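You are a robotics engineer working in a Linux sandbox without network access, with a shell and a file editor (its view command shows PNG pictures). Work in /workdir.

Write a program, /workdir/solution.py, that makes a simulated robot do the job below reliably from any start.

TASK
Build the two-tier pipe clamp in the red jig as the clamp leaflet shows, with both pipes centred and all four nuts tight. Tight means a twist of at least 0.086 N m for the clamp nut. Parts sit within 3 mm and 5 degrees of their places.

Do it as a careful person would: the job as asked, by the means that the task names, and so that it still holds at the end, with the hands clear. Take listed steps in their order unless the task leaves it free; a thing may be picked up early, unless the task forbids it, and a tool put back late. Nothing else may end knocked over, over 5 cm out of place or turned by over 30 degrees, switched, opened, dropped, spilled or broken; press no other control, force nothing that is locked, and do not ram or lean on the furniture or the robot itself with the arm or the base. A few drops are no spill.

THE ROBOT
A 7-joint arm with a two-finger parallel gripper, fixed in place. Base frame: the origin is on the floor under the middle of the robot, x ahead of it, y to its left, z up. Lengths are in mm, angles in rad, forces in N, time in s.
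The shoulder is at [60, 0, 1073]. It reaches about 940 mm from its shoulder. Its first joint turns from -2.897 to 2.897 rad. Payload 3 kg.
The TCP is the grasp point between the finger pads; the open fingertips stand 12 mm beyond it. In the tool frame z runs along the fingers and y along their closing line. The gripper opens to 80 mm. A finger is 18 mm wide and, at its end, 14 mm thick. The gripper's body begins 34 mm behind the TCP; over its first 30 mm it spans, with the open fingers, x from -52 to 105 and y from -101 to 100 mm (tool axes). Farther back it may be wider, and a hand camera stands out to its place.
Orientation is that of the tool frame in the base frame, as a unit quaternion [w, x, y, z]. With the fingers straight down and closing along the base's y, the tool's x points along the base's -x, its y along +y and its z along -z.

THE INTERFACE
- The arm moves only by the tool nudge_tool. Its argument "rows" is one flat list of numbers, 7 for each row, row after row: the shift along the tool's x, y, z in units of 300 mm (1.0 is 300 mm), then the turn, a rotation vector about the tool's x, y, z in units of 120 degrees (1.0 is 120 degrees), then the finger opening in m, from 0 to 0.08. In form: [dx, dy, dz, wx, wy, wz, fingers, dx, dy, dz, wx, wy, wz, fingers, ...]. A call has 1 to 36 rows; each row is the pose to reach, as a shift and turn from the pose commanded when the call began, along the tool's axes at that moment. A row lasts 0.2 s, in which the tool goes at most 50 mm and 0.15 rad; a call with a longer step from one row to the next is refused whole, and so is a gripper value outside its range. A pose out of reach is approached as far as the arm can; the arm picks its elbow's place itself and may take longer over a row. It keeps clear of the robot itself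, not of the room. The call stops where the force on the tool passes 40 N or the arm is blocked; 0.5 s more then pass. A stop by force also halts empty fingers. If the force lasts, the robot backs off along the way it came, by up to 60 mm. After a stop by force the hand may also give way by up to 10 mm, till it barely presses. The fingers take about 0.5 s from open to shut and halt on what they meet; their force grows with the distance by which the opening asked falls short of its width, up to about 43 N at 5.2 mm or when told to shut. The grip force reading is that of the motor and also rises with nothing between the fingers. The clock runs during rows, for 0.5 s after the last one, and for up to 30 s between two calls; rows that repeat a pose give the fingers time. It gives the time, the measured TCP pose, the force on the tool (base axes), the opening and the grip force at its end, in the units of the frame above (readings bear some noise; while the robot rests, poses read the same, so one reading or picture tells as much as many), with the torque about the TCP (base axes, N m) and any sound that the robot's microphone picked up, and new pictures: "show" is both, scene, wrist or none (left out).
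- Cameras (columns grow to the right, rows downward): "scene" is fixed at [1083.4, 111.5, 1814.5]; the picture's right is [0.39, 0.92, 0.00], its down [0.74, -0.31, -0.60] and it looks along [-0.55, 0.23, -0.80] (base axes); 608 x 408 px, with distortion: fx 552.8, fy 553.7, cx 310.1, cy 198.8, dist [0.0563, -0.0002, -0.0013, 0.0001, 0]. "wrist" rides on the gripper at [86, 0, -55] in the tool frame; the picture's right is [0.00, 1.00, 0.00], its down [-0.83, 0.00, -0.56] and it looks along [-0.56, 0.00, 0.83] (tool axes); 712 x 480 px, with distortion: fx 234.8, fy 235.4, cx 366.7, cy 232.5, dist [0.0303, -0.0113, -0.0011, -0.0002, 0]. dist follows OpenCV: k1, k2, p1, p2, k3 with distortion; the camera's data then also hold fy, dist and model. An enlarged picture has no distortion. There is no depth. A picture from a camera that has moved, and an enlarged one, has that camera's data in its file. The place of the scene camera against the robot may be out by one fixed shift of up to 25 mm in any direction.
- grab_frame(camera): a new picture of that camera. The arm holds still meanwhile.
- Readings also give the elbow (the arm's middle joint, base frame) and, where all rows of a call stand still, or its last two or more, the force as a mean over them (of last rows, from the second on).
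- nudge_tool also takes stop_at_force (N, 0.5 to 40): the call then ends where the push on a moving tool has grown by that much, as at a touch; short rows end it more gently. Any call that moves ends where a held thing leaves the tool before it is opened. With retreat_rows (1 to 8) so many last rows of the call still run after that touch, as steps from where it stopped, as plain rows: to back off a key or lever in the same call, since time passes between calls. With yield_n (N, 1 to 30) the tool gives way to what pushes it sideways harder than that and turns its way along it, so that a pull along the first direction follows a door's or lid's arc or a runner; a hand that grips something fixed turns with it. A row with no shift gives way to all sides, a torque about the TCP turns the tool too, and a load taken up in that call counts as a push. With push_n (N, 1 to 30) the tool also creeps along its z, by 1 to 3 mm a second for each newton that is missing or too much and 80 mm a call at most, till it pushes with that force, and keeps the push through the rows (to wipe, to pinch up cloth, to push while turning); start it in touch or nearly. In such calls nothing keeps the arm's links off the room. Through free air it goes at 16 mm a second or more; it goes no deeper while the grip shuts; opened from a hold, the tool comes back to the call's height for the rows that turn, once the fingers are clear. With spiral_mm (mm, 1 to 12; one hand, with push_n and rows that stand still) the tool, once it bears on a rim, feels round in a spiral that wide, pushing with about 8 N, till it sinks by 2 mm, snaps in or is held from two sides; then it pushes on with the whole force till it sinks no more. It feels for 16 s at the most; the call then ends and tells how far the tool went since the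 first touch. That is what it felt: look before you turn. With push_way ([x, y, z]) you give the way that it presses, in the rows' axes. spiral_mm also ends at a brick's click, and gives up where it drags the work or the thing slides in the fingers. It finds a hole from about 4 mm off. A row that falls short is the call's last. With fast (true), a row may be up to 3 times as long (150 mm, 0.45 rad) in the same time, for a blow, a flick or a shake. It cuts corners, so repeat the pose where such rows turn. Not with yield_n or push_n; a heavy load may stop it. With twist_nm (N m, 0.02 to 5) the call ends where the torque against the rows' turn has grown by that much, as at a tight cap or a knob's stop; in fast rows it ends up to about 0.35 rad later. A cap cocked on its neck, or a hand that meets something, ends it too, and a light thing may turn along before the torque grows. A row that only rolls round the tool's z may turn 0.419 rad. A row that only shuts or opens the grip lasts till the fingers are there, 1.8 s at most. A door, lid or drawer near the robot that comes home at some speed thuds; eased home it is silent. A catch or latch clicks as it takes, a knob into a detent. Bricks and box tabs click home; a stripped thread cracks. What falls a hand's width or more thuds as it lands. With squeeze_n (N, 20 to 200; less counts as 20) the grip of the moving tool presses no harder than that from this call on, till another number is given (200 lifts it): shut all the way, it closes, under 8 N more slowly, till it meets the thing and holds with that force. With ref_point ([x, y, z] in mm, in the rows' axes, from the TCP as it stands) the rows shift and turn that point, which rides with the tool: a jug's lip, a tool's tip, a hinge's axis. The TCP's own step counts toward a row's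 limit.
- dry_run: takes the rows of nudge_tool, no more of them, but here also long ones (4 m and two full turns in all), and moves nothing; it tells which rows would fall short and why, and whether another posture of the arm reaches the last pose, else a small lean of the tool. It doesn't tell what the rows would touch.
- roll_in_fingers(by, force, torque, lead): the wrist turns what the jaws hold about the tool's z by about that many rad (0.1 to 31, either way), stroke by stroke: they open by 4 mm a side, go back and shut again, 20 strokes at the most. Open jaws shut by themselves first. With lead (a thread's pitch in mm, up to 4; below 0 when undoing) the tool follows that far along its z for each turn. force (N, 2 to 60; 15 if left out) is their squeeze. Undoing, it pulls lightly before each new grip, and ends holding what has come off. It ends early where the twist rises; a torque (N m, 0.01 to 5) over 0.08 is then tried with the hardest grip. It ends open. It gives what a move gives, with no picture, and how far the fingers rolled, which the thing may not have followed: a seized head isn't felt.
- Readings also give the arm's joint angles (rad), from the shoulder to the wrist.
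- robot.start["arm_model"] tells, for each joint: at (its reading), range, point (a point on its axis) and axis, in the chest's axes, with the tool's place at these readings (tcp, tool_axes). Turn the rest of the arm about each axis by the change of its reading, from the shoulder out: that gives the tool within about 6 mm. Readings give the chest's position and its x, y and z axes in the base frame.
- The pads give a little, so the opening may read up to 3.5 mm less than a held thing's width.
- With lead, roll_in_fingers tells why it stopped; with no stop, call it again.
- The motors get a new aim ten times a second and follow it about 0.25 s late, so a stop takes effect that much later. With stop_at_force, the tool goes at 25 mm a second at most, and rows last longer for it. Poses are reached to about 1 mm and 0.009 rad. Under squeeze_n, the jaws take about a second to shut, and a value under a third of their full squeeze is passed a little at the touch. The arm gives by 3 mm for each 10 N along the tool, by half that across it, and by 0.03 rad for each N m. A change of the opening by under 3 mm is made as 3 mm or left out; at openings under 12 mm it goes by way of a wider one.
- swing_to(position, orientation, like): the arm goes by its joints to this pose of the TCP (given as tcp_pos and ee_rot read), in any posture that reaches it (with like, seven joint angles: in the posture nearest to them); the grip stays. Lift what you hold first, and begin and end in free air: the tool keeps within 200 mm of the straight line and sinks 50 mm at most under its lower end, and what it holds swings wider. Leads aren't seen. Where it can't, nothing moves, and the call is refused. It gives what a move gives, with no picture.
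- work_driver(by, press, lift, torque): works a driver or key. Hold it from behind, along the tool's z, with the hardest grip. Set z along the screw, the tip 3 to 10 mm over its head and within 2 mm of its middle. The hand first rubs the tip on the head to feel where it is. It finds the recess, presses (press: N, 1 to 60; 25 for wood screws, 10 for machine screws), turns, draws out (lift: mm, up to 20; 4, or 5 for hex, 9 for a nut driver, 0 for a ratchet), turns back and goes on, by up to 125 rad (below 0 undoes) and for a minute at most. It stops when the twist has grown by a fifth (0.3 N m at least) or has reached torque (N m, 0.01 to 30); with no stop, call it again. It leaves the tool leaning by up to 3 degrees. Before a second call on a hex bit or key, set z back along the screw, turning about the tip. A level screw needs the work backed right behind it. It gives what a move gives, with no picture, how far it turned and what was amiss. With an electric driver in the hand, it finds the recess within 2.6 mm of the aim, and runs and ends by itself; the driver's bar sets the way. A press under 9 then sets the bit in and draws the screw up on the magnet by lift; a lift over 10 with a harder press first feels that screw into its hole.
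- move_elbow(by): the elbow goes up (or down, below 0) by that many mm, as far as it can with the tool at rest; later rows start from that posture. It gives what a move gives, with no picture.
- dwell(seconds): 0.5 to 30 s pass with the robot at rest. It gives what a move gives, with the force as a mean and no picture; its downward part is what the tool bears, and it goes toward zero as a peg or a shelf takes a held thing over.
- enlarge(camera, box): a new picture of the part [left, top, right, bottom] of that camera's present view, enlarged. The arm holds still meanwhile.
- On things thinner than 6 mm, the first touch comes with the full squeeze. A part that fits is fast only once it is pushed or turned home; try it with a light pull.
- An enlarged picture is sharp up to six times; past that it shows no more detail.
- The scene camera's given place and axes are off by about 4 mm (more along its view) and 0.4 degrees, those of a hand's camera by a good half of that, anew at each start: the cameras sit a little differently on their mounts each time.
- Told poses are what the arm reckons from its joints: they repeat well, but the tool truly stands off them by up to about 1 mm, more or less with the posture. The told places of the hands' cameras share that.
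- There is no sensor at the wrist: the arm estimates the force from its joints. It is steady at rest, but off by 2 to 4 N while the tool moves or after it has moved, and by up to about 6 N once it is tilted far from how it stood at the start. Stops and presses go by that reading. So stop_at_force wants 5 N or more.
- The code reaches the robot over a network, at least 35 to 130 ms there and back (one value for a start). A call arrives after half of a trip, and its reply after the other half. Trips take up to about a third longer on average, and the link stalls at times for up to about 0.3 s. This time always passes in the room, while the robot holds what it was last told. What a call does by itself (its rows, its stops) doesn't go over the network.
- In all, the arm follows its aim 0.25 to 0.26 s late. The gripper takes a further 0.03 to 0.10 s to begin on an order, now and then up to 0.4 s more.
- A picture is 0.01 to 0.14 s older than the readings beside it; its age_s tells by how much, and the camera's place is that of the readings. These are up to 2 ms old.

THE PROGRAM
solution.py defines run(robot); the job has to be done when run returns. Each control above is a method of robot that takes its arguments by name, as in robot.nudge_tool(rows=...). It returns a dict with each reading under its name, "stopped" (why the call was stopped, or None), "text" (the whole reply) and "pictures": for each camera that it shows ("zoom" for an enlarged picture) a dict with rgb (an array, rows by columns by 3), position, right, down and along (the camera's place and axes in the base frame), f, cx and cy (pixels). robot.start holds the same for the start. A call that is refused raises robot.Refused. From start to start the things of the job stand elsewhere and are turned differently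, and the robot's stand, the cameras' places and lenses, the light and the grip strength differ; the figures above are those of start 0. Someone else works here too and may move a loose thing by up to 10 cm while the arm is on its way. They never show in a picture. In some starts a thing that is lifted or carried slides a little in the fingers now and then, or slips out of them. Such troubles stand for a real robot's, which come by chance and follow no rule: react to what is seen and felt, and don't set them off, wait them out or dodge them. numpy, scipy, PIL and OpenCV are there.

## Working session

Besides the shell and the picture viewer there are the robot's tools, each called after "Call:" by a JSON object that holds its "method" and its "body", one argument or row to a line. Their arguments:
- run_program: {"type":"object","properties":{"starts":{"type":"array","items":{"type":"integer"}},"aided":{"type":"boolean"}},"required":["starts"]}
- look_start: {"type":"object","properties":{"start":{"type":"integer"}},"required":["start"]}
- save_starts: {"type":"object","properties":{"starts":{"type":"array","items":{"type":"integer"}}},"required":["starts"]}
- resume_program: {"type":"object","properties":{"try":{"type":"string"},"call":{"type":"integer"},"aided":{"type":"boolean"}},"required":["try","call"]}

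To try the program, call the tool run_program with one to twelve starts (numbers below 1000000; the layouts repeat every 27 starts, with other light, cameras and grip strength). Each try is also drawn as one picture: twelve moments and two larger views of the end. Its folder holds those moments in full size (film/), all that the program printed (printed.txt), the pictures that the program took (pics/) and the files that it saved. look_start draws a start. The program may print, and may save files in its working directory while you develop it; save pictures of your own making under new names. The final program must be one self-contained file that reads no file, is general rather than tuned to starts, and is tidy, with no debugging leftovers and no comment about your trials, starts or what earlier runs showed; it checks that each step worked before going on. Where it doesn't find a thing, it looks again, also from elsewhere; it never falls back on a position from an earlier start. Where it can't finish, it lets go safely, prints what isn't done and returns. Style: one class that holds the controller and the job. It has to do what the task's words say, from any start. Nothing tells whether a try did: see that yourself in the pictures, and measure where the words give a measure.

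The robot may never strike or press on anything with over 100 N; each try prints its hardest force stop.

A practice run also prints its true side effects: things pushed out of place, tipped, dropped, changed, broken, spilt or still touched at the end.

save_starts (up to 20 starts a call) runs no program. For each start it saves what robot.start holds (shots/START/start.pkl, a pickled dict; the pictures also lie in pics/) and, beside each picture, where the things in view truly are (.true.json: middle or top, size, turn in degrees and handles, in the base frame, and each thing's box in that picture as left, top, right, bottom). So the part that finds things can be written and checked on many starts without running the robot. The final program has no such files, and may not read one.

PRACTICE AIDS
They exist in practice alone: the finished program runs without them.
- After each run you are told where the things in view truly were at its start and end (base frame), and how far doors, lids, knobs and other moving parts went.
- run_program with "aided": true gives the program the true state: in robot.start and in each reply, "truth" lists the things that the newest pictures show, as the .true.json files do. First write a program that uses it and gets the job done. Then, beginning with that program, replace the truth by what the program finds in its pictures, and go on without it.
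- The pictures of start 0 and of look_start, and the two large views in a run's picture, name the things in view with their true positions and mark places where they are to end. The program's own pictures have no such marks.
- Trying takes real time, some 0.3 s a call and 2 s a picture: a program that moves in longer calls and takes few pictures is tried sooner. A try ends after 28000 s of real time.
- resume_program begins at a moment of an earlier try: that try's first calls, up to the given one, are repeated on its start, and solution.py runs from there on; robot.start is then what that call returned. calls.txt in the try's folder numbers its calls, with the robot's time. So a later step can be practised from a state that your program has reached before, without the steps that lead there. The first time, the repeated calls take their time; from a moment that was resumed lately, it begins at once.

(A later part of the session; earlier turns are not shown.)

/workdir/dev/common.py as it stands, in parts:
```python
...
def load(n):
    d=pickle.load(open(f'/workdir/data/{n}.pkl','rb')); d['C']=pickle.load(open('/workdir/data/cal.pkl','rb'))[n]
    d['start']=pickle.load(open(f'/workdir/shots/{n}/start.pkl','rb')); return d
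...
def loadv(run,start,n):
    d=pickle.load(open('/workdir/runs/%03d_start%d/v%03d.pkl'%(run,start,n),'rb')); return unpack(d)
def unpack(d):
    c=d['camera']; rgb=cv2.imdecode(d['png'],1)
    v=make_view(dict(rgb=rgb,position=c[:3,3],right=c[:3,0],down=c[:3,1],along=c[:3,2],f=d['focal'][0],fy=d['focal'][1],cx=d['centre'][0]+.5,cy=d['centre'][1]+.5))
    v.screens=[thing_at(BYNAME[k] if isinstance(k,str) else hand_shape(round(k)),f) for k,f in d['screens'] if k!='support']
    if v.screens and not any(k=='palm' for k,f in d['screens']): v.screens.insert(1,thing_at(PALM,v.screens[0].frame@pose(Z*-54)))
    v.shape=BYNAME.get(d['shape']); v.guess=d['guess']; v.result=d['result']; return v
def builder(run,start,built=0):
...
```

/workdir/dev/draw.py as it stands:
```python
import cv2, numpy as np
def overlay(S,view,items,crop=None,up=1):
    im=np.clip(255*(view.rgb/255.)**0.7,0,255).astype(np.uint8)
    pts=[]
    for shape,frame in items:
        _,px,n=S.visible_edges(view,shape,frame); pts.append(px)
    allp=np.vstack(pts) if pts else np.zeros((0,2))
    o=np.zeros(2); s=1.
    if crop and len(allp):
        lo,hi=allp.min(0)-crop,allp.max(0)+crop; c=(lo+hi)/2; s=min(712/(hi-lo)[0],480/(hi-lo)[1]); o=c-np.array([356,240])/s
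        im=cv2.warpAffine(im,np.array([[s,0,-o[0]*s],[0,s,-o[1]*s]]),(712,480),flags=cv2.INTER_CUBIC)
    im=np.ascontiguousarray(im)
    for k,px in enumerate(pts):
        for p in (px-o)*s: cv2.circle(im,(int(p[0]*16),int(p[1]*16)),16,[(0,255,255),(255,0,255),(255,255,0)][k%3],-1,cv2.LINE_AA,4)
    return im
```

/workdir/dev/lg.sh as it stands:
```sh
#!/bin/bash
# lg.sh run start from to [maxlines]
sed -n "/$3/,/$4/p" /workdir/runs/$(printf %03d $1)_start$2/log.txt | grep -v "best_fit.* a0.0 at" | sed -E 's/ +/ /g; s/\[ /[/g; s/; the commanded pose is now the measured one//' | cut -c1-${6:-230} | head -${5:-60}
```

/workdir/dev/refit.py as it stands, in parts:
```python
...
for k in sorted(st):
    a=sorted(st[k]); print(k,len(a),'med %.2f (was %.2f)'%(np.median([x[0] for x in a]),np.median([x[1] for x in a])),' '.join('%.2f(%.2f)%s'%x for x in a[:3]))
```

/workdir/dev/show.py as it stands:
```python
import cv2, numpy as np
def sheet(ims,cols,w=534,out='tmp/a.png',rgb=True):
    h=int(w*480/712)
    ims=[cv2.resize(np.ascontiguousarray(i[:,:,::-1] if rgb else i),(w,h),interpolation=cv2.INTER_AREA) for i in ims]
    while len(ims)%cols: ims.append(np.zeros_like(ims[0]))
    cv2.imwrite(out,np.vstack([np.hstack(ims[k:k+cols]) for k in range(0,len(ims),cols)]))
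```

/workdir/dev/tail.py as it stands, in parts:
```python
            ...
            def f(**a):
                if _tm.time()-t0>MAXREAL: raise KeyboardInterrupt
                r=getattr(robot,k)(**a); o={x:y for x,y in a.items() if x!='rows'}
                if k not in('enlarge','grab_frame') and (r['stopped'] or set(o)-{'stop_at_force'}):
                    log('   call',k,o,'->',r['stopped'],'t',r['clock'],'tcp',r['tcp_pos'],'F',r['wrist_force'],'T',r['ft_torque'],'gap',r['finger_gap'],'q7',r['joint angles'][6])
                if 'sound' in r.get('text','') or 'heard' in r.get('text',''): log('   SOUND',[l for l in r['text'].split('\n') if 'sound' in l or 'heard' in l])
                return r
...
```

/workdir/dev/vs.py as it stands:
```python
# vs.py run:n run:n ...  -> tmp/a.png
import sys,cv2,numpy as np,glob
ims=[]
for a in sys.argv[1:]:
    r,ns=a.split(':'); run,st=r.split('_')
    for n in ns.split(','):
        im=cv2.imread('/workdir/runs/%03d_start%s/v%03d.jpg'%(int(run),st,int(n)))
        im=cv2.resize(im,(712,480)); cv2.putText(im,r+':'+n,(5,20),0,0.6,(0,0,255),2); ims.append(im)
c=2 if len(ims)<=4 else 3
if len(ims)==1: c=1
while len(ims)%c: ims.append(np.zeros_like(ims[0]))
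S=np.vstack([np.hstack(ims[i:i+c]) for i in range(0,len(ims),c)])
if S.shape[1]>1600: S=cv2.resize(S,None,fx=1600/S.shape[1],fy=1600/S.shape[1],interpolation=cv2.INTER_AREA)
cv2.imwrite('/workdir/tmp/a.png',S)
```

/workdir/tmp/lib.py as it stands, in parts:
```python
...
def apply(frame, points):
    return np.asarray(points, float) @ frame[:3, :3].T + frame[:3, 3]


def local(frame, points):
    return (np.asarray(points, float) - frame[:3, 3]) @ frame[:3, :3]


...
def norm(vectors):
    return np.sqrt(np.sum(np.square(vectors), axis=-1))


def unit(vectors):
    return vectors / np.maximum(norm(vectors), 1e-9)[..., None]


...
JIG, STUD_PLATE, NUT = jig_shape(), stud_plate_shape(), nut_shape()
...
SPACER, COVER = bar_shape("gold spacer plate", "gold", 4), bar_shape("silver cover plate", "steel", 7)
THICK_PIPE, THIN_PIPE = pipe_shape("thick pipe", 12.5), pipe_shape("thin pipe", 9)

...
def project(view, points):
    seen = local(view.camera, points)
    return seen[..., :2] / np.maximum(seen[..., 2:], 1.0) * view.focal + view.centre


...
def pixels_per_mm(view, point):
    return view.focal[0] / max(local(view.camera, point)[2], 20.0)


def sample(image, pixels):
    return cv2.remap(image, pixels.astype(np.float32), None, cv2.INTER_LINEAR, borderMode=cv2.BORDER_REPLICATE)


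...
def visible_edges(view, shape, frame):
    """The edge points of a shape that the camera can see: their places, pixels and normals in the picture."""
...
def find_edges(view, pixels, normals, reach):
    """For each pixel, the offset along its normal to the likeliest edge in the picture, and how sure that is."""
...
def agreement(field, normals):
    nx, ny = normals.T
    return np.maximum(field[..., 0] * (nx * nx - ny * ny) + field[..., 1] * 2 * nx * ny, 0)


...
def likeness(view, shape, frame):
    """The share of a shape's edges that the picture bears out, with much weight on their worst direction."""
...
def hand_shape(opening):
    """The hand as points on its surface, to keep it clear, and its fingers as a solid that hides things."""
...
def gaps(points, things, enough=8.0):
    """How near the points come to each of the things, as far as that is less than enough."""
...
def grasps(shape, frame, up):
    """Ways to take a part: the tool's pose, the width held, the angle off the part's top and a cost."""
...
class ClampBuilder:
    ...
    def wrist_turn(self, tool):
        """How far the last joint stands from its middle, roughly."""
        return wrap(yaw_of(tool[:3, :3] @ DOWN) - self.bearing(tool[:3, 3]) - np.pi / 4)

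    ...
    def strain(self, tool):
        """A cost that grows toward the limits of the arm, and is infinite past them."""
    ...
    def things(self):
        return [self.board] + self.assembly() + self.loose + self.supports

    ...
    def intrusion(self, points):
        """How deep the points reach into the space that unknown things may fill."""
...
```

View /workdir/tmp/a.png

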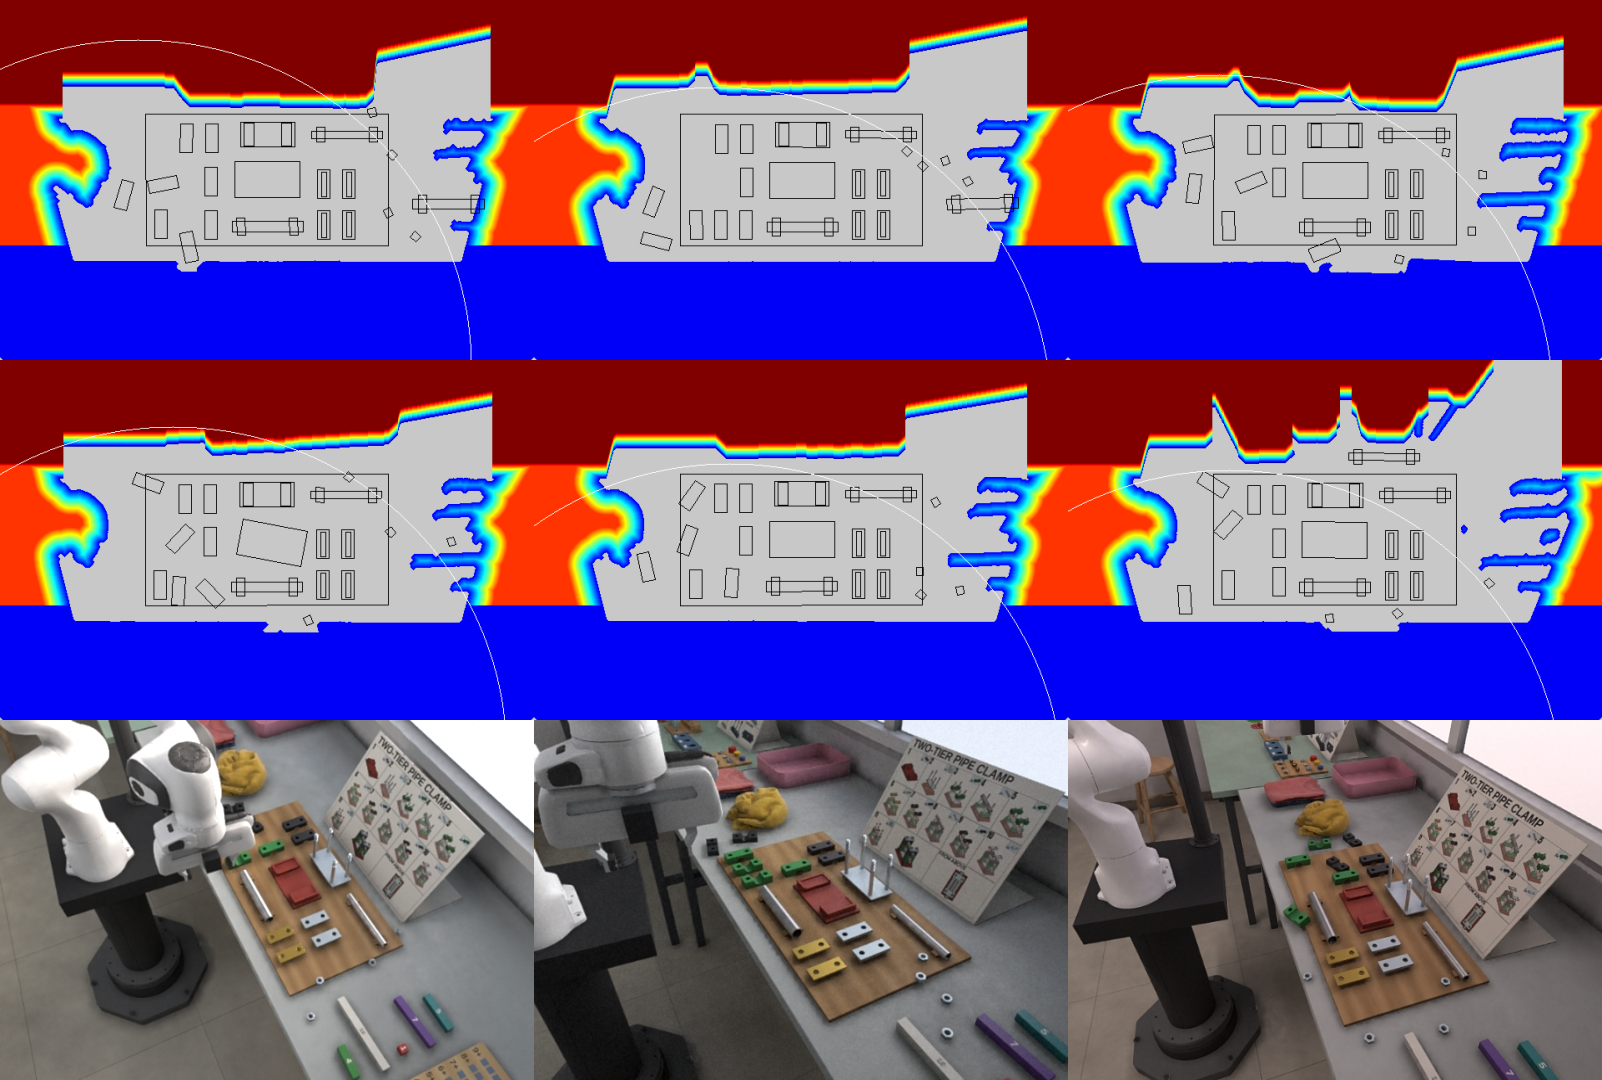

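```bash
cd /workdir/dev && ./lg.sh 17 15 "DONE 18" ABORT 4;./lg.sh 17 4 "DONE 18" ABORT 4; cat > t2.py <<'E'
from common import *
for s,k in ((15,1),(12,0),(4,3)):
    b=builder(17,s,16); part=[x for x in b.loose if x.shape is NUT][k]; print(s,local(b.board.frame,part.frame[:3,3]),norm((part.frame[:3,3]-b.shoulder)[:2]))
    o=[g for g in grasps(NUT,part.frame,Z) if b.strain(g.tool)<np.inf]; T=b.things()
    for g in sorted(o,key=lambda g:g.cost+b.strain(g.tool))[:6]:
        h=apply(g.tool,hand_shape(g.width+14).points); G=gaps(h,T)
        print('  %.1f lean %.2f wt %.1f strain %.1f'%(g.cost,g.askew,b.wrist_turn(g.tool),b.strain(g.tool)),[(T[i].shape.name,round(G[i],1)) for i in np.flatnonzero(G<3)],'low %.1f intr %.1f'%(h[:,2].min()-b.board.frame[2,3]+4.5,b.intrusion(h)))
    print(len(o))
st=load(0)['start']; print(st['arm_model'])
E
python3 t2.py
```

```text
 818.8 DONE 18 nut cpu 5.3 real 3094
 818.8 grasp nut [354. 12.3 0.4] y-1.3 t0.0 grip [0. 0. 10.5] y32.1 t157.1 w 17 askew 0.40 cost 15.5 wt 2.1 cpu 0.8
 825.6 v154 settle nut m0.79 d [0.5 -1.1 -3. ] a10.6 at [654.9 594.8 741.9] y2.3 t10.6
 825.6 SETBACK RuntimeError('the hand cannot get at the nut')
 810.9 DONE 18 nut cpu 5.8 real 2900
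 810.9 grasp nut [400.2 -3.2 -1.4] y29.6 t0.0 grip [0. 0. 10.5] y-149.5 t168.5 w 17 askew 0.20 cost 19.3 wt -0.5 cpu 1.1
 816.7 v149 settle nut m0.74 d [0. 1.5 -2.5] a0.0 at [597.4 631.6 740.3] y35.4 t0.0
 816.7 SETBACK RuntimeError('the hand cannot get at the nut')
15 [353.97  12.34   0.38] 841.5793521955366
  2.2 lean 0.40 wt -1.0 strain 0.9 [('board', np.float64(-4.4))] low -3.0 intr -0.0
  2.2 lean 0.40 wt 2.1 strain 0.9 [] low -3.0 intr -0.0
  3.2 lean 0.60 wt -1.0 strain 0.0 [('board', np.float64(-4.2))] low -25.2 intr 1.8
  3.2 lean 0.60 wt -1.0 strain 0.0 [('board', np.float64(-4.1))] low -23.5 intr 2.2
  3.2 lean 0.60 wt 2.1 strain 0.0 [] low -5.1 intr 1.8
  3.2 lean 0.60 wt 2.1 strain 0.0 [] low -3.5 intr 2.2
64
12 [323.18  92.41   0.27] 861.7501381672612
  3.3 lean 0.60 wt -0.7 strain 0.9 [('board', np.float64(-4.2))] low -23.6 intr -0.0
  3.3 lean 0.60 wt -0.7 strain 1.1 [('board', np.float64(-4.3))] low -25.3 intr -0.0
  4.3 lean 0.80 wt -0.7 strain 0.2 [('board', np.float64(-3.9))] low -47.8 intr -0.0
  3.9 lean 0.60 wt -0.7 strain 0.7 [('board', np.float64(-4.3))] low -21.6 intr -0.0
  4.3 lean 0.80 wt -0.7 strain 0.4 [('board', np.float64(-4.4)), ('support', np.float64(2.8))] low -49.2 intr -0.0
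  3.3 lean 0.60 wt 2.4 strain 1.6 [('board', np.float64(0.0))] low -3.6 intr -0.0
40
4 [400.18  -3.25  -1.37] 828.2409798157282
  2.3 lean 0.40 wt -0.5 strain 0.0 [('thick pipe', np.float64(-0.6))] low -6.6 intr -0.0
  2.3 lean 0.40 wt -0.5 strain 0.0 [('thick pipe', np.float64(1.3))] low -4.7 intr -0.0
  2.9 lean 0.40 wt -0.5 strain 0.0 [] low -2.4 intr -0.0
  3.2 lean 0.60 wt -1.6 strain 0.0 [('board', np.float64(-4.3)), ('thick pipe', np.float64(0.6)), ('support', np.float64(2.3))] low -26.9 intr -0.0
  3.2 lean 0.60 wt -1.6 strain 0.0 [('board', np.float64(-4.3)), ('thick pipe', np.float64(1.4)), ('support', np.float64(2.4))] low -25.3 intr -0.0
  3.2 lean 0.60 wt 1.6 strain 0.0 [('thick pipe', np.float64(0.6)), ('support', np.float64(2.3))] low -6.8 intr -0.0
92
{'at': [0.56444, -0.27262, 0.00297, 2.52008, 0.00087, 0.89413, 0.56584], 'range': [[-2.86234, 2.86234], [-1.72788, 1.72788], [-2.86234, 2.86234], [0.10472, 3.03687], [-2.86234, 2.86234], [-0.57596, 3.12414], [-3.64774, 2.07694]], 'point': [[60.0, 0.0, 0.0], [60.0, 0.0, 0.0], [-11.9, -45.5, 304.3], [55.1, -2.8, 326.5], [351.2, 185.7, 150.4], [351.2, 185.7, 150.4], [425.5, 233.0, 43.4]], 'axis': [[0.0, 0.0, 1.0], [-0.535, 0.8449, 0.0], [-0.2275, -0.1441, 0.963], [-0.5374, 0.8433, -0.0008], [0.6578, 0.4186, -0.6262], [-0.5369, 0.8437, -0.0001], [0.0001, -0.0001, -1.0]], 'slides': [False, False, False, False, False, False, False], 'tcp': [425.5, 232.9, -56.6], 'tool_axes': [[-1.0, -0.001, -0.0001], [-0.001, 1.0, -0.0001], [0.0001, -0.0001, -1.0]]}
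```

```bash
cd /workdir && python3 dev/vs.py 17_15:154 17_4:149 17_0:139,157,153,145
```

```text
(no output)
```

View /workdir/tmp/a.png

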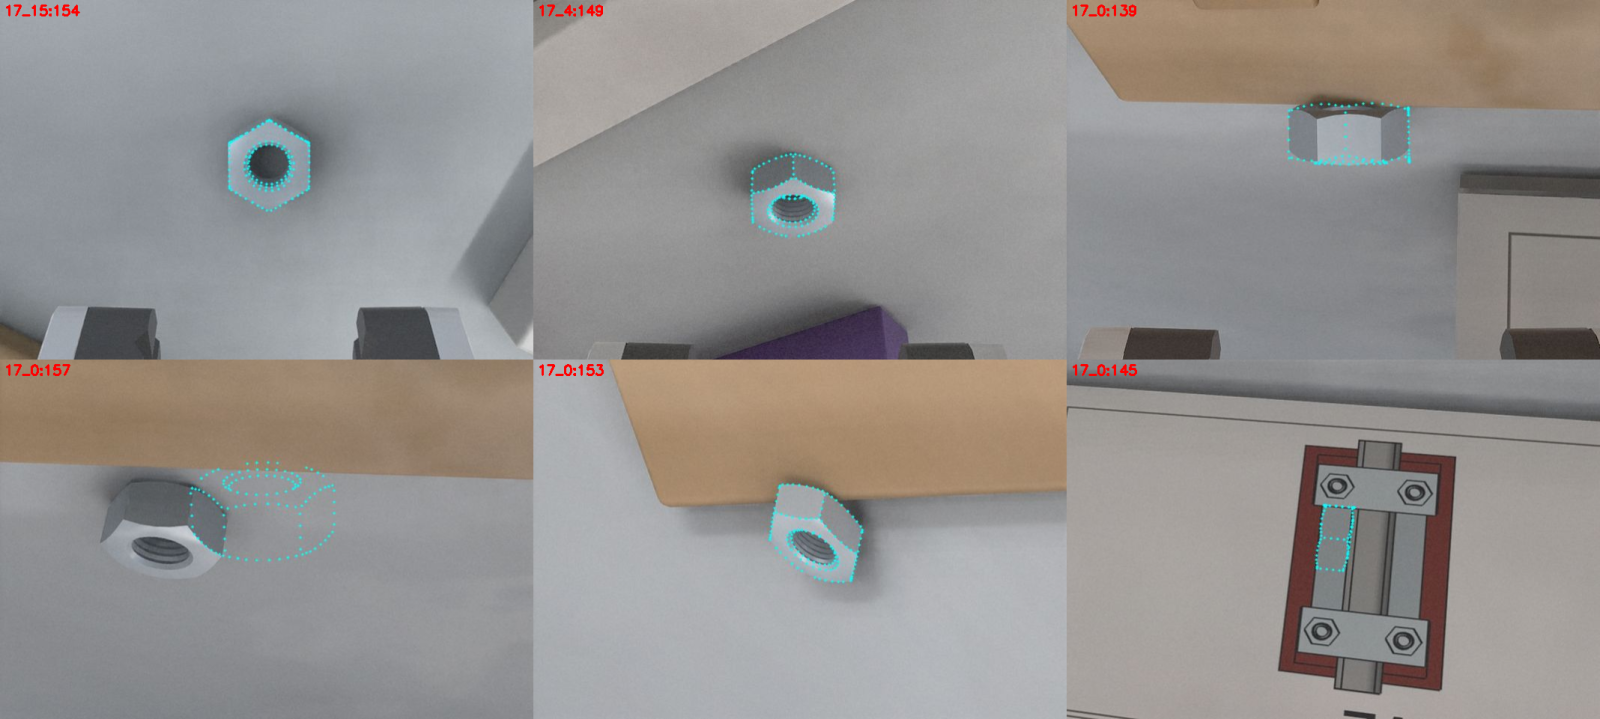

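```bash
cd /workdir/dev && ./lg.sh 17 2 "DONE 3" ABORT 70 150 | grep -v "area v" | head -36; echo; ./lg.sh 17 13 "DONE 3" ABORT 8 150; grep "    thick" ../runs/017_start13/log.txt; echo;  ./lg.sh 17 0 "DONE 3" "DONE 4" 24 150
```

```text
 117.5 DONE 3 green half shell cpu 1.4 real 232
 117.5 grasp thick pipe [-0.4 -116.4 15.8] y0.1 t0.0 grip [-12. 0. 6.] y-180.0 t180.0 w 25.0 askew 0.00 cost 2.5 wt -1.7 cpu 0.3
 121.2 v58 settle thick pipe m0.70 d [-0.3 -1.3 0.7] a0.0 at [375.5 371.9 761.6] y-0.9 t0.0
 121.2 grasp thick pipe [-0.7 -117.7 16.5] y0.0 t0.0 grip [11.8 -0. 3.6] y-180.0 t168.5 w 25.0 askew 0.20 cost 3.0 wt -1.7 cpu 0.4
 126.8 felt short 0.1 F [-0.7, -2.1, 1.4]
 129.2 taken gap 24.5 q [0.6 0.1 0.3 2.5 -0.4 0.5 1.2]
 129.2 v59 fit thick pipe m0.61 d [2.6 0.1 -0.5] a0.3 at [14.7 0.1 3. ] y179.9 t169.0
 129.2 set down [-370. -17. 16.3] y-90.0 t4.9 cpu 0.1
 139.9 felt short 0.0 F [1.1, -1.0, 0.2]
 140.7 SETBACK RuntimeError('the thick pipe could not be fitted as it was held')
 142.7 grasp thick pipe [-370.3 -17.6 8. ] y-90.2 t0.0 grip [-12. 0. 10.5] y0.0 t180.0 w 25.0 askew 0.00 cost 5.3 wt -0.9 cpu 1.7
 151.3 v60 settle thick pipe m0.42 d [1.7 -0.8 0.4] a0.7 at [9.2 477.2 753.5] y-91.8 t0.0
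 155.1 v62 settle thick pipe m0.58 d [0.1 0. -8. ] a0.0 at [8.8 478.2 752.1] y88.2 t0.0
 163.2 v66 settle thick pipe m0.34 d [-1. 2.7 6.9] a0.1 at [400.3 280.1 766.9] y-1.1 t0.0
 169.4 v69 settle thick pipe m0.41 d [6. 0.8 -5.9] a0.4 at [809.4 423.5 754.2] y0.5 t3.3
 181.1 v74 settle thick pipe m0.39 d [-2.6 2.6 11.1] a0.0 at [317.7 275.8 771.1] y-0.9 t0.0
 185.4 v76 settle thick pipe m0.39 d [-5.3 0.3 -3.9] a0.0 at [545.8 270.2 756.1] y-0.9 t0.0
 189.0 v78 settle thick pipe m0.73 d [-0.2 16.5 -36.6] a1.3 at [809.8 437.6 723.4] y0.7 t1.2
 189.0 v79 settle thick pipe m0.50 d [-0.4 -0.3 -6.9] a4.6 at [861.3 265. 753.2] y0.1 t11.0
 189.0 v80 settle thick pipe m0.35 d [3.8 7.1 -6.4] a0.1 at [687.4 275.6 753.7] y-0.9 t0.0
 193.8 v82 settle thick pipe m0.50 d [3. 0.6 -12.1] a6.2 at [809.6 423.7 748. ] y0.6 t9.1
 201.3 v86 settle thick pipe m0.52 d [1.3 -0.5 -8.1] a0.0 at [9.2 478. 751.9] y88.2 t0.0
 211.2 v89 settle thick pipe m0.52 d [-7.7 -2.3 -10.4] a0.0 at [336.9 714.5 749.6] y175.9 t0.0
 211.2 v90 settle thick pipe m0.52 d [3. 7.1 -10.6] a4.8 at [347.5 718.8 749.5] y175.9 t0.0
 218.5 v92 settle thick pipe m0.31 d [4.8 9.2 -4.3] a5.8 at [618.5 788.5 755.8] y68.2 t5.7
 222.2 SETBACK RuntimeError('a thick pipe is not to be found')
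 230.2 v97 settle thick pipe m0.37 d [1.3 2.1 -6.7] a4.5 at [808.8 431.1 753.4] y1.2 t0.0
 233.6 v99 settle thick pipe m0.45 d [0.7 -7.2 12.9] a0.0 at [426.4 704.8 773. ] y175.9 t0.0
 233.6 v100 settle thick pipe m0.39 d [0.2 5.1 -9.6] a0.0 at [346. 722.8 750.4] y175.9 t0.0
 237.4 v102 settle thick pipe m0.35 d [1.7 1.3 4.2] a0.1 at [399.2 279.4 764.3] y-1.2 t0.0
 252.8 v108 settle thick pipe m0.41 d [-4. 2.3 9.8] a0.0 at [317.8 275.8 769.8] y-0.9 t0.0
 252.8 v109 settle thick pipe m0.47 d [-3. 1.6 7.9] a0.0 at [341.8 275. 768. ] y-0.9 t0.0
 252.8 grasp thick pipe [-32.8 -215.1 22.9] y0.1 t0.0 grip [-12. 0. 4.] y-180.0 t180.0 w 25.0 askew 0.00 cost 1.8 wt -1.6 cpu 0.2
 259.6 v110 settle thick pipe m0.53 d [-3. -4.4 -10.6] a2.5 at [338.8 270.6 757.4] y-0.8 t2.5
 259.6 grasp thick pipe [-35.7 -219.5 12.3] y0.1 t2.5 grip [-12. 0. 10.5] y-180.0 t180.0 w 25.0 askew 0.00 cost 2.3 wt -1.6 cpu 0.2
 264.1 felt short 0.0 F [0.3, -1.0, 2.4]

 148.8 DONE 3 green half shell cpu 1.9 real 268
 148.8 grasp thick pipe [205.4 113.4 27.7] y179.9 t0.0 grip [-12. 0. 6.] y-180.0 t162.8 w 25.0 askew 0.00 cost 2.4 wt 0.9 cpu 0.2
 152.8 v59 settle thick pipe m0.41 d [10.6 5.6 8.9] a0.0 at [649.1 490. 781. ] y132.9 t0.0
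 158.8 area v60 [205.4 113.4 -0. ]
 158.8 v61 settle thick pipe m0.44 d [5.9 5.4 9.6] a0.1 at [631.8 491.5 768.9] y132.9 t0.0
 161.1 area v62 [290. 115. -0.]
 161.1 v63 settle thick pipe m0.61 d [0.9 -1.2 6.7] a0.0 at [638.3 484.3 766.1] y132.8 t0.0
 161.1 SETBACK RuntimeError('the thick pipe was no longer where it had been seen')
  61.3     thick pipe [205.4 113.4  27.7] y179.9 t0.0 m0.64

 126.2 DONE 3 green half shell cpu 2.5 real 246
 126.2 grasp thick pipe [1. -114. 16.1] y0.1 t0.0 grip [-12. 0. 6.] y-0.0 t180.0 w 25.0 askew 0.00 cost 3.0 wt 1.5 cpu 0.4
 134.8 v53 settle thick pipe m0.71 d [0.1 -1.5 1.2] a0.0 at [352. 359.3 761.1] y3.2 t0.0
 134.8 grasp thick pipe [1. -115.6 17.4] y0.1 t0.0 grip [-12. -0. 6.] y0.0 t180.0 w 25.0 askew 0.00 cost 1.4 wt 1.5 cpu 0.2
 140.6 felt short 0.0 F [-0.6, -0.2, 0.4]
 143.0 taken gap 24.4 q [-1.1 -0.2 2. 2.5 0.3 0.6 -2.5]
 143.0 v54 fit thick pipe m0.69 d [0.5 -0.1 0.3] a0.4 at [-11.4 -0.1 5.9] y0.1 t179.3
 145.4 v55 fit thick pipe m0.73 d [-0.1 -0.2 -0.3] a0.1 at [-11.5 -0.3 5.7] y-0.0 t179.4
 145.4 v56 fit stud plate m0.58 d [-1.1 0.3 0.2] a0.1 at [346.8 474.5 814.8] y3.0 t0.0
 151.1 felt short 0.1 F [-0.7, -0.9, 0.0]
 151.1 lowered [-0.9 1. -0.1] y-0.2 t0.1 fall 0 F [-0.7, -0.9, 0.0]
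 153.4 v57 fit stud plate m0.57 d [1. -0.5 0.7] a0.1 at [347.8 474. 815.5] y3.0 t0.1
 153.4 v57 best_fit stud plate m0.59 d [-0.2 0. -0.1] a0.1 at [347.6 474. 815.4] y3.0 t0.2
 153.4 v58 fit thick pipe m0.74 d [-2.1 0.5 -0.4] a0.2 at [345.5 474.5 792. ] y2.8 t0.0
 157.7 v59 fit stud plate m0.70 d [0. 0.8 -1.1] a0.2 at [347.6 474.8 814.3] y3.1 t0.2
 157.7 v59 best_fit stud plate m0.71 d [-0. 0.1 0. ] a0.1 at [347.6 474.8 814.3] y3.1 t0.3
 157.7 v60 fit thick pipe m0.80 d [-1.5 0.9 -1.1] a0.3 at [346.2 475.8 790.2] y2.8 t0.0
 157.7 SETBACK RuntimeError('the thick pipe does not sit in its place')
 159.2 grasp thick pipe [1.4 1. 46.5] y-0.3 t0.0 grip [-12. 0. 6.] y180.0 t180.0 w 25.0 askew 0.00 cost 2.0 wt -1.8 cpu 0.2
 163.5 v61 settle thick pipe m0.71 d [0.7 -1.1 1.1] a0.1 at [346.9 474.7 791.3] y2.8 t0.0
 163.5 grasp thick pipe [2.1 -0.1 47.6] y-0.2 t0.0 grip [-12. 0. 4.] y180.0 t180.0 w 25.0 askew 0.00 cost 1.0 wt -1.8 cpu 0.1
 169.1 felt short 0.0 F [-1.7, -0.7, 1.6]
 171.4 taken gap 24.1 q [-0.8 -0.9 1.8 2.1 1. 1.1 0.3]
 171.4 v62 fit thick pipe m0.70 d [-0.4 0. -0.1] a0.3 at [-12.3 0. 4. ] y180.0 t179.4
```

```bash
cd /workdir && python3 dev/vs.py 17_2:58,59,60,62,110 17_0:58; cd dev; ./lg.sh 17 8 "DONE 13" "SETB" 8 150;  ./lg.sh 17 12 "DONE 3" "DONE 4" 60 210 | grep -E "call|grasp|SOUND|taken"; grep -h SOUND ../runs/017*/log.txt | head -5
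```

```text
 352.9 DONE 13 black half shell cpu 1.1 real 641
 352.9 grasp silver cover plate [134.7 -10.5 16.1] y-0.1 t0.0 grip [-5.9 0. 9.7] y-0.0 t168.5 w 70 askew 0.20 cost 5.1 wt 1.4 cpu 1.3
 361.8 v121 settle silver cover plate m0.94 d [-0.1 0.6 -0.3] a0.2 at [360. 552.7 760.8] y6.5 t0.0
 361.8 grasp silver cover plate [134.7 -9.9 15.8] y0.1 t0.0 grip [-5.9 0. 9.7] y-0.0 t168.5 w 70 askew 0.20 cost 3.6 wt 1.4 cpu 0.6
 364.7 felt short 0.0 F [0.7, 0.1, 1.5]
 367.6 taken gap 69.8 q [0.6 0.6 0.5 1.8 -0.1 1. -2.2]
 367.6 v122 fit silver cover plate m0.80 d [0.1 -0.2 0.3] a0.2 at [-6.6 -0.2 9.6] y-0.1 t168.1
 369.4 v123 fit silver cover plate m0.84 d [-0.4 -0. -0.3] a0.4 at [-7. -0.2 9.3] y-0.4 t168.0
 123.9 grasp thick pipe [2.9 -113.4 15.7] y0.0 t0.0 grip [11.8 0. 3.6] y0.0 t168.5 w 25.0 askew 0.20 cost 3.1 wt 1.1 cpu 0.4
 127.9 grasp thick pipe [2.7 -112.9 16.1] y0.1 t0.0 grip [11.8 -0. 3.6] y0.0 t168.5 w 25.0 askew 0.20 cost 2.5 wt 1.1 cpu 0.3
 132.2 call nudge_tool {} -> stopped in row 4: the held thing left the tool t 133.6 tcp [230.1, 498.3, 897.8] F [-0.2, -0.1, -0.8] T [0.02, 0.15, 0.16] gap 0.0 q7 -2.046
 139.7 grasp thick pipe [1.7 -113.8 15.8] y0.8 t0.0 grip [-12. -0. 6.] y0.0 t180.0 w 25.0 askew 0.00 cost 2.5 wt 1.2 cpu 0.2
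 146.9 grasp thick pipe [1.3 -113.1 15.7] y0.8 t0.0 grip [-12. 0. 6.] y0.0 t180.0 w 25.0 askew 0.00 cost 1.4 wt 1.2 cpu 0.1
 153.5 call nudge_tool {} -> stopped in row 4: the held thing left the tool t 154.9 tcp [251.6, 497.8, 893.2] F [0.6, -0.1, 0.5] T [0.12, 0.2, 0.13] gap 0.0 q7 -1.833
 160.8 grasp thick pipe [1.8 -112.9 15.8] y0.7 t0.0 grip [-12. 0. 6.] y-0.0 t180.0 w 25.0 askew 0.00 cost 2.5 wt 1.1 cpu 0.2
 167.1 grasp thick pipe [1.4 -112.6 15.9] y0.7 t0.0 grip [-12. 0. 6.] y-0.0 t180.0 w 25.0 askew 0.00 cost 1.4 wt 1.1 cpu 0.1
 174.9 taken gap 24.3 q [0.8 0.2 0.4 2.3 -0.1 0.6 -1.8]
```

View /workdir/tmp/a.png

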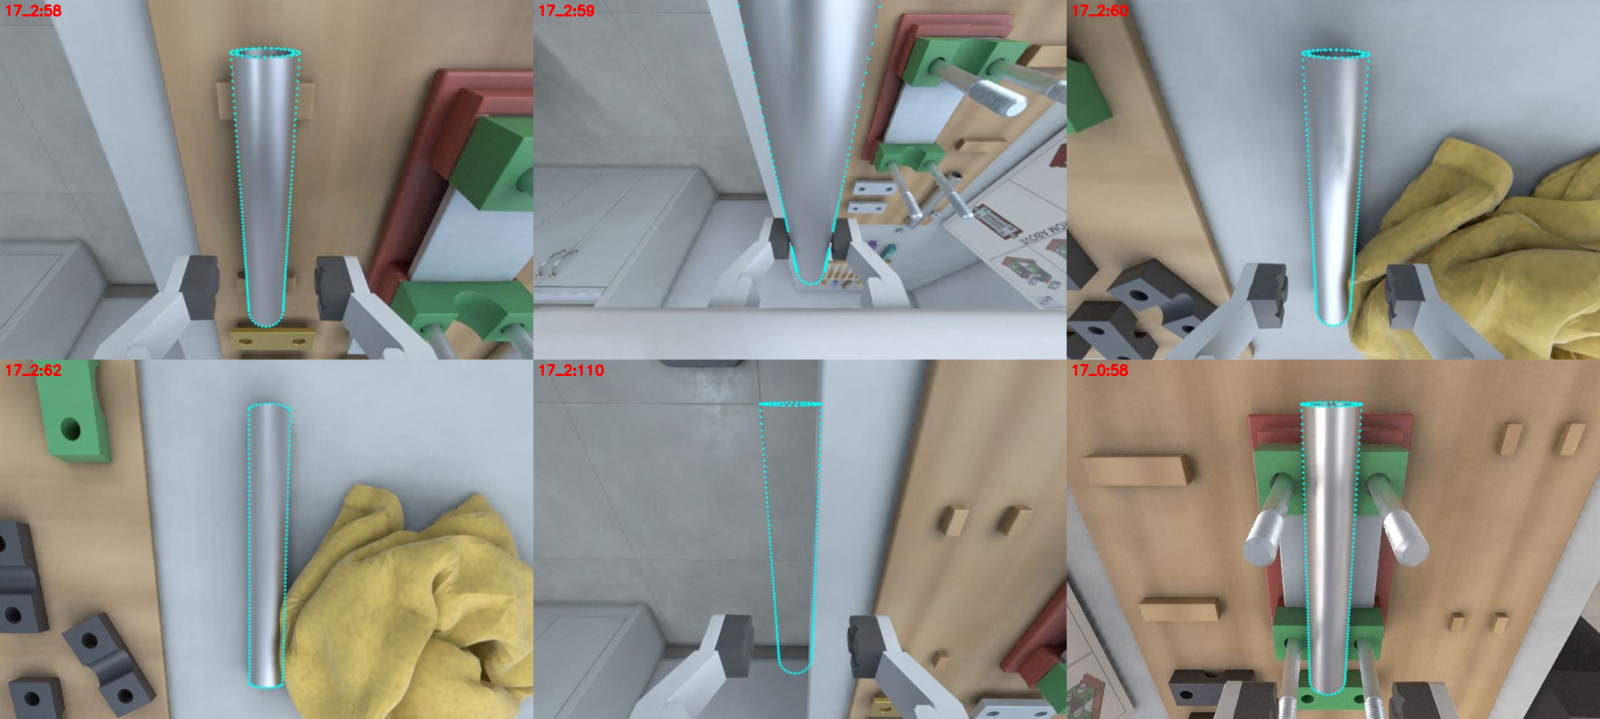

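```bash
cd /workdir/dev && cat > t3.py <<'E'
from common import *
import re,collections
def lk2(view,shape,frame):
    _, pixels, normals = visible_edges(view, shape, frame)
    if len(pixels) < 12: return 0.0
    reach = max(2.0, 0.5 * pixels_per_mm(view, frame[:3, 3]))
    offset, sure = find_edges(view, pixels, normals, reach)
    found = unit(sample(view.field, (pixels + offset[:, None] * normals)[None])[0])
    match = sure * agreement(found, normals) ** 2 * np.exp(-0.5 * (offset / (0.6 * reach)) ** 2)
    outward = normals*np.sign(np.sum(normals*(pixels-pixels.mean(axis=0)),axis=1))[:,None]
    w = np.maximum(outward@outward.T,0)**6
    worst=np.min((w@match+2*match.mean())/(w.sum(axis=1)+2))
    return np.sqrt(worst*match.mean())
def shine(view,shape,frame):
    side=unit(np.cross(frame[:3,0],view.camera[:3,3]-frame[:3,3]))
    P=frame[:3,3]+np.linspace(-75,75,16)[:,None,None]*frame[:3,0]+np.linspace(-.8,.8,12)[:,None]*shape.half[1]*side
    g=sample(view.tone,project(view,P)).mean(-1); return np.percentile(np.ptp(g,axis=1),25)
st=collections.defaultdict(list)
for dr in sorted(glob.glob('/workdir/runs/01[67]_start*')):
    s=int(dr.split('start')[1]); T=load(s)['things']
    for fn in sorted(glob.glob(dr+'/v*.pkl')):
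        d=pickle.load(open(fn,'rb'))
        if d['shape'] not in('thick pipe','thin pipe','nut','stud plate'): continue
        v=unpack(d); f=v.result[0]; sh=v.shape
        jig=np.array(T[0]['centre'])
        if norm(f[:3,3])<100: k='held'
        elif norm((f[:3,3]-jig)[:2])<60 and f[2,3]>785: k='built'
        elif sh is NUT: k='nut?'
        else: k='true' if any(t['name'][:4]==sh.name[:4] and norm(f[:3,3]-t['centre'])<5 for t in T) else 'other'
        st[sh.name,k].append((lk2(v,sh,f),likeness(v,sh,f),shine(v,sh,f) if sh.round else 0,dr[15:].replace('start','')+':'+fn[-7:-4]))
for k in sorted(st):
    a=sorted(st[k],reverse=k[1]=='other'); print(k,len(a),'med %.2f (was %.2f)'%(np.median([x[0] for x in a]),np.median([x[1] for x in a])),'shine %.2f'%min(x[2] for x in a),' '.join('%.2f(%.2f)s%.2f/%s'%x for x in a[:14 if k[1]=='other' else 3]))
print(' '.join('%.2f(%.2f)'%x[:2] for x in sorted(st['nut','nut?']) if x[1]>.4))
E
python3 t3.py
```

```text
('nut', 'built') 15 med 0.66 (was 0.69) shine 0.00 0.54(0.59)s0.00/17_12:136 0.61(0.64)s0.00/17_0:138 0.61(0.66)s0.00/17_15:138
('nut', 'held') 36 med 0.71 (was 0.76) shine 0.00 0.55(0.59)s0.00/17_4:142 0.56(0.69)s0.00/17_12:147 0.59(0.63)s0.00/17_15:149
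('nut', 'nut?') 141 med 0.62 (was 0.67) shine 0.00 0.02(0.02)s0.00/17_0:147 0.02(0.03)s0.00/17_0:148 0.06(0.10)s0.00/17_8:024
('stud plate', 'built') 271 med 0.59 (was 0.64) shine 0.00 0.32(0.59)s0.00/16_0:044 0.38(0.45)s0.00/16_15:069 0.38(0.47)s0.00/16_15:081
('stud plate', 'held') 28 med 0.80 (was 0.86) shine 0.00 0.15(0.19)s0.00/16_3:051 0.56(0.68)s0.00/16_13:037 0.60(0.72)s0.00/17_4:040
('stud plate', 'other') 11 med 0.11 (was 0.25) shine 0.00 0.62(0.67)s0.00/16_3:053 0.54(0.58)s0.00/16_3:056 0.40(0.35)s0.00/17_13:012 0.39(0.58)s0.00/17_13:011 0.12(0.18)s0.00/17_0:008 0.11(0.17)s0.00/17_15:010 0.09(0.23)s0.00/16_3:077 0.08(0.27)s0.00/16_3:067 0.08(0.25)s0.00/16_3:075 0.04(0.13)s0.00/16_3:072 0.04(0.18)s0.00/16_3:071
('stud plate', 'true') 33 med 0.61 (was 0.64) shine 0.00 0.32(0.42)s0.00/16_3:047 0.40(0.43)s0.00/16_3:057 0.40(0.44)s0.00/16_3:054
('thick pipe', 'built') 12 med 0.68 (was 0.71) shine 0.24 0.63(0.64)s0.68/17_3:076 0.63(0.65)s0.43/17_0:066 0.63(0.65)s0.62/17_15:066
('thick pipe', 'held') 29 med 0.69 (was 0.69) shine 0.11 0.56(0.62)s0.11/17_2:059 0.56(0.60)s0.12/16_15:080 0.59(0.60)s0.12/16_15:068
('thick pipe', 'other') 110 med 0.25 (was 0.41) shine 0.02 0.56(0.58)s0.61/16_15:078 0.55(0.57)s0.57/16_15:072 0.53(0.57)s0.53/16_15:066 0.52(0.58)s0.33/17_2:062 0.50(0.53)s0.05/17_2:115 0.48(0.51)s0.34/17_2:086 0.44(0.44)s0.49/16_8:067 0.43(0.43)s0.51/16_8:026 0.43(0.43)s0.58/17_15:032 0.42(0.53)s0.23/17_2:113 0.41(0.46)s0.03/17_4:031 0.40(0.38)s0.52/16_12:025 0.40(0.58)s0.14/17_13:069 0.40(0.42)s0.67/17_2:060
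('thick pipe', 'true') 27 med 0.65 (was 0.69) shine 0.18 0.37(0.56)s0.73/17_3:071 0.46(0.59)s0.56/16_12:055 0.47(0.61)s0.57/17_12:059
('thin pipe', 'built') 5 med 0.66 (was 0.68) shine 0.22 0.55(0.58)s0.41/17_4:104 0.65(0.67)s0.23/17_15:108 0.66(0.68)s0.22/17_12:106
('thin pipe', 'held') 10 med 0.63 (was 0.70) shine 0.11 0.54(0.67)s0.12/17_15:105 0.57(0.74)s0.12/17_12:102 0.57(0.69)s0.12/17_15:104
('thin pipe', 'other') 15 med 0.23 (was 0.45) shine 0.01 0.69(0.71)s0.64/17_13:033 0.39(0.78)s0.57/17_13:020 0.38(0.52)s0.03/17_3:036 0.38(0.73)s0.02/17_13:028 0.36(0.39)s0.01/17_3:035 0.33(0.58)s0.02/17_3:043 0.28(0.56)s0.18/17_3:026 0.23(0.29)s0.31/17_3:017 0.22(0.29)s0.45/17_3:027 0.18(0.45)s0.53/16_3:019 0.15(0.43)s0.03/17_2:020 0.15(0.36)s0.11/16_3:020 0.14(0.35)s0.19/17_15:016 0.12(0.46)s0.04/17_8:021
('thin pipe', 'true') 18 med 0.70 (was 0.73) shine 0.12 0.49(0.57)s0.37/16_3:018 0.50(0.59)s0.35/17_3:016 0.62(0.68)s0.21/16_0:010
0.22(0.52) 0.27(0.43) 0.27(0.56) 0.28(0.58) 0.30(0.68) 0.33(0.64) 0.43(0.48) 0.45(0.52) 0.46(0.53) 0.55(0.62) 0.57(0.62) 0.58(0.64) 0.58(0.62) 0.59(0.62) 0.60(0.63) 0.61(0.66) 0.61(0.70) 0.61(0.64) 0.62(0.65) 0.62(0.67) 0.62(0.66) 0.62(0.69) 0.63(0.71) 0.63(0.70) 0.64(0.71) 0.64(0.69) 0.65(0.68) 0.65(0.72) 0.65(0.69) 0.66(0.70) 0.66(0.70) 0.66(0.71) 0.68(0.74) 0.68(0.70) 0.68(0.71) 0.68(0.74) 0.68(0.74) 0.69(0.74) 0.69(0.74) 0.70(0.74) 0.70(0.74) 0.70(0.74) 0.70(0.74) 0.71(0.76) 0.72(0.76) 0.72(0.79) 0.73(0.77) 0.73(0.79) 0.73(0.75) 0.73(0.77) 0.73(0.77) 0.74(0.79) 0.74(0.77) 0.74(0.78) 0.74(0.78) 0.75(0.76) 0.75(0.77) 0.75(0.82) 0.75(0.79) 0.76(0.81) 0.76(0.78) 0.76(0.82) 0.76(0.77) 0.77(0.81) 0.77(0.81) 0.77(0.82) 0.77(0.82) 0.77(0.83) 0.78(0.81) 0.78(0.82) 0.78(0.85) 0.78(0.81) 0.79(0.81) 0.79(0.83) 0.80(0.83) 0.81(0.82) 0.81(0.85) 0.82(0.86)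 0.84(0.86) 0.84(0.87) 0.85(0.86) 0.85(0.87) 0.85(0.88) 0.86(0.88) 0.86(0.89) 0.87(0.88) 0.88(0.90) 0.89(0.90) 0.90(0.93)
```

```bash
cd /workdir/dev && python3 - <<'E'
from common import *
ims=[]
for a in ((17,3,71),(16,0,44),(16,3,47),(17,12,136),(17,4,142),(17,13,11)):
    v=loadv(*a); ims.append(overlay(S,v,[(v.shape,v.result[0])]))
sheet(ims,3,out='../tmp/a.png')
E
```

```text
(no output)
```

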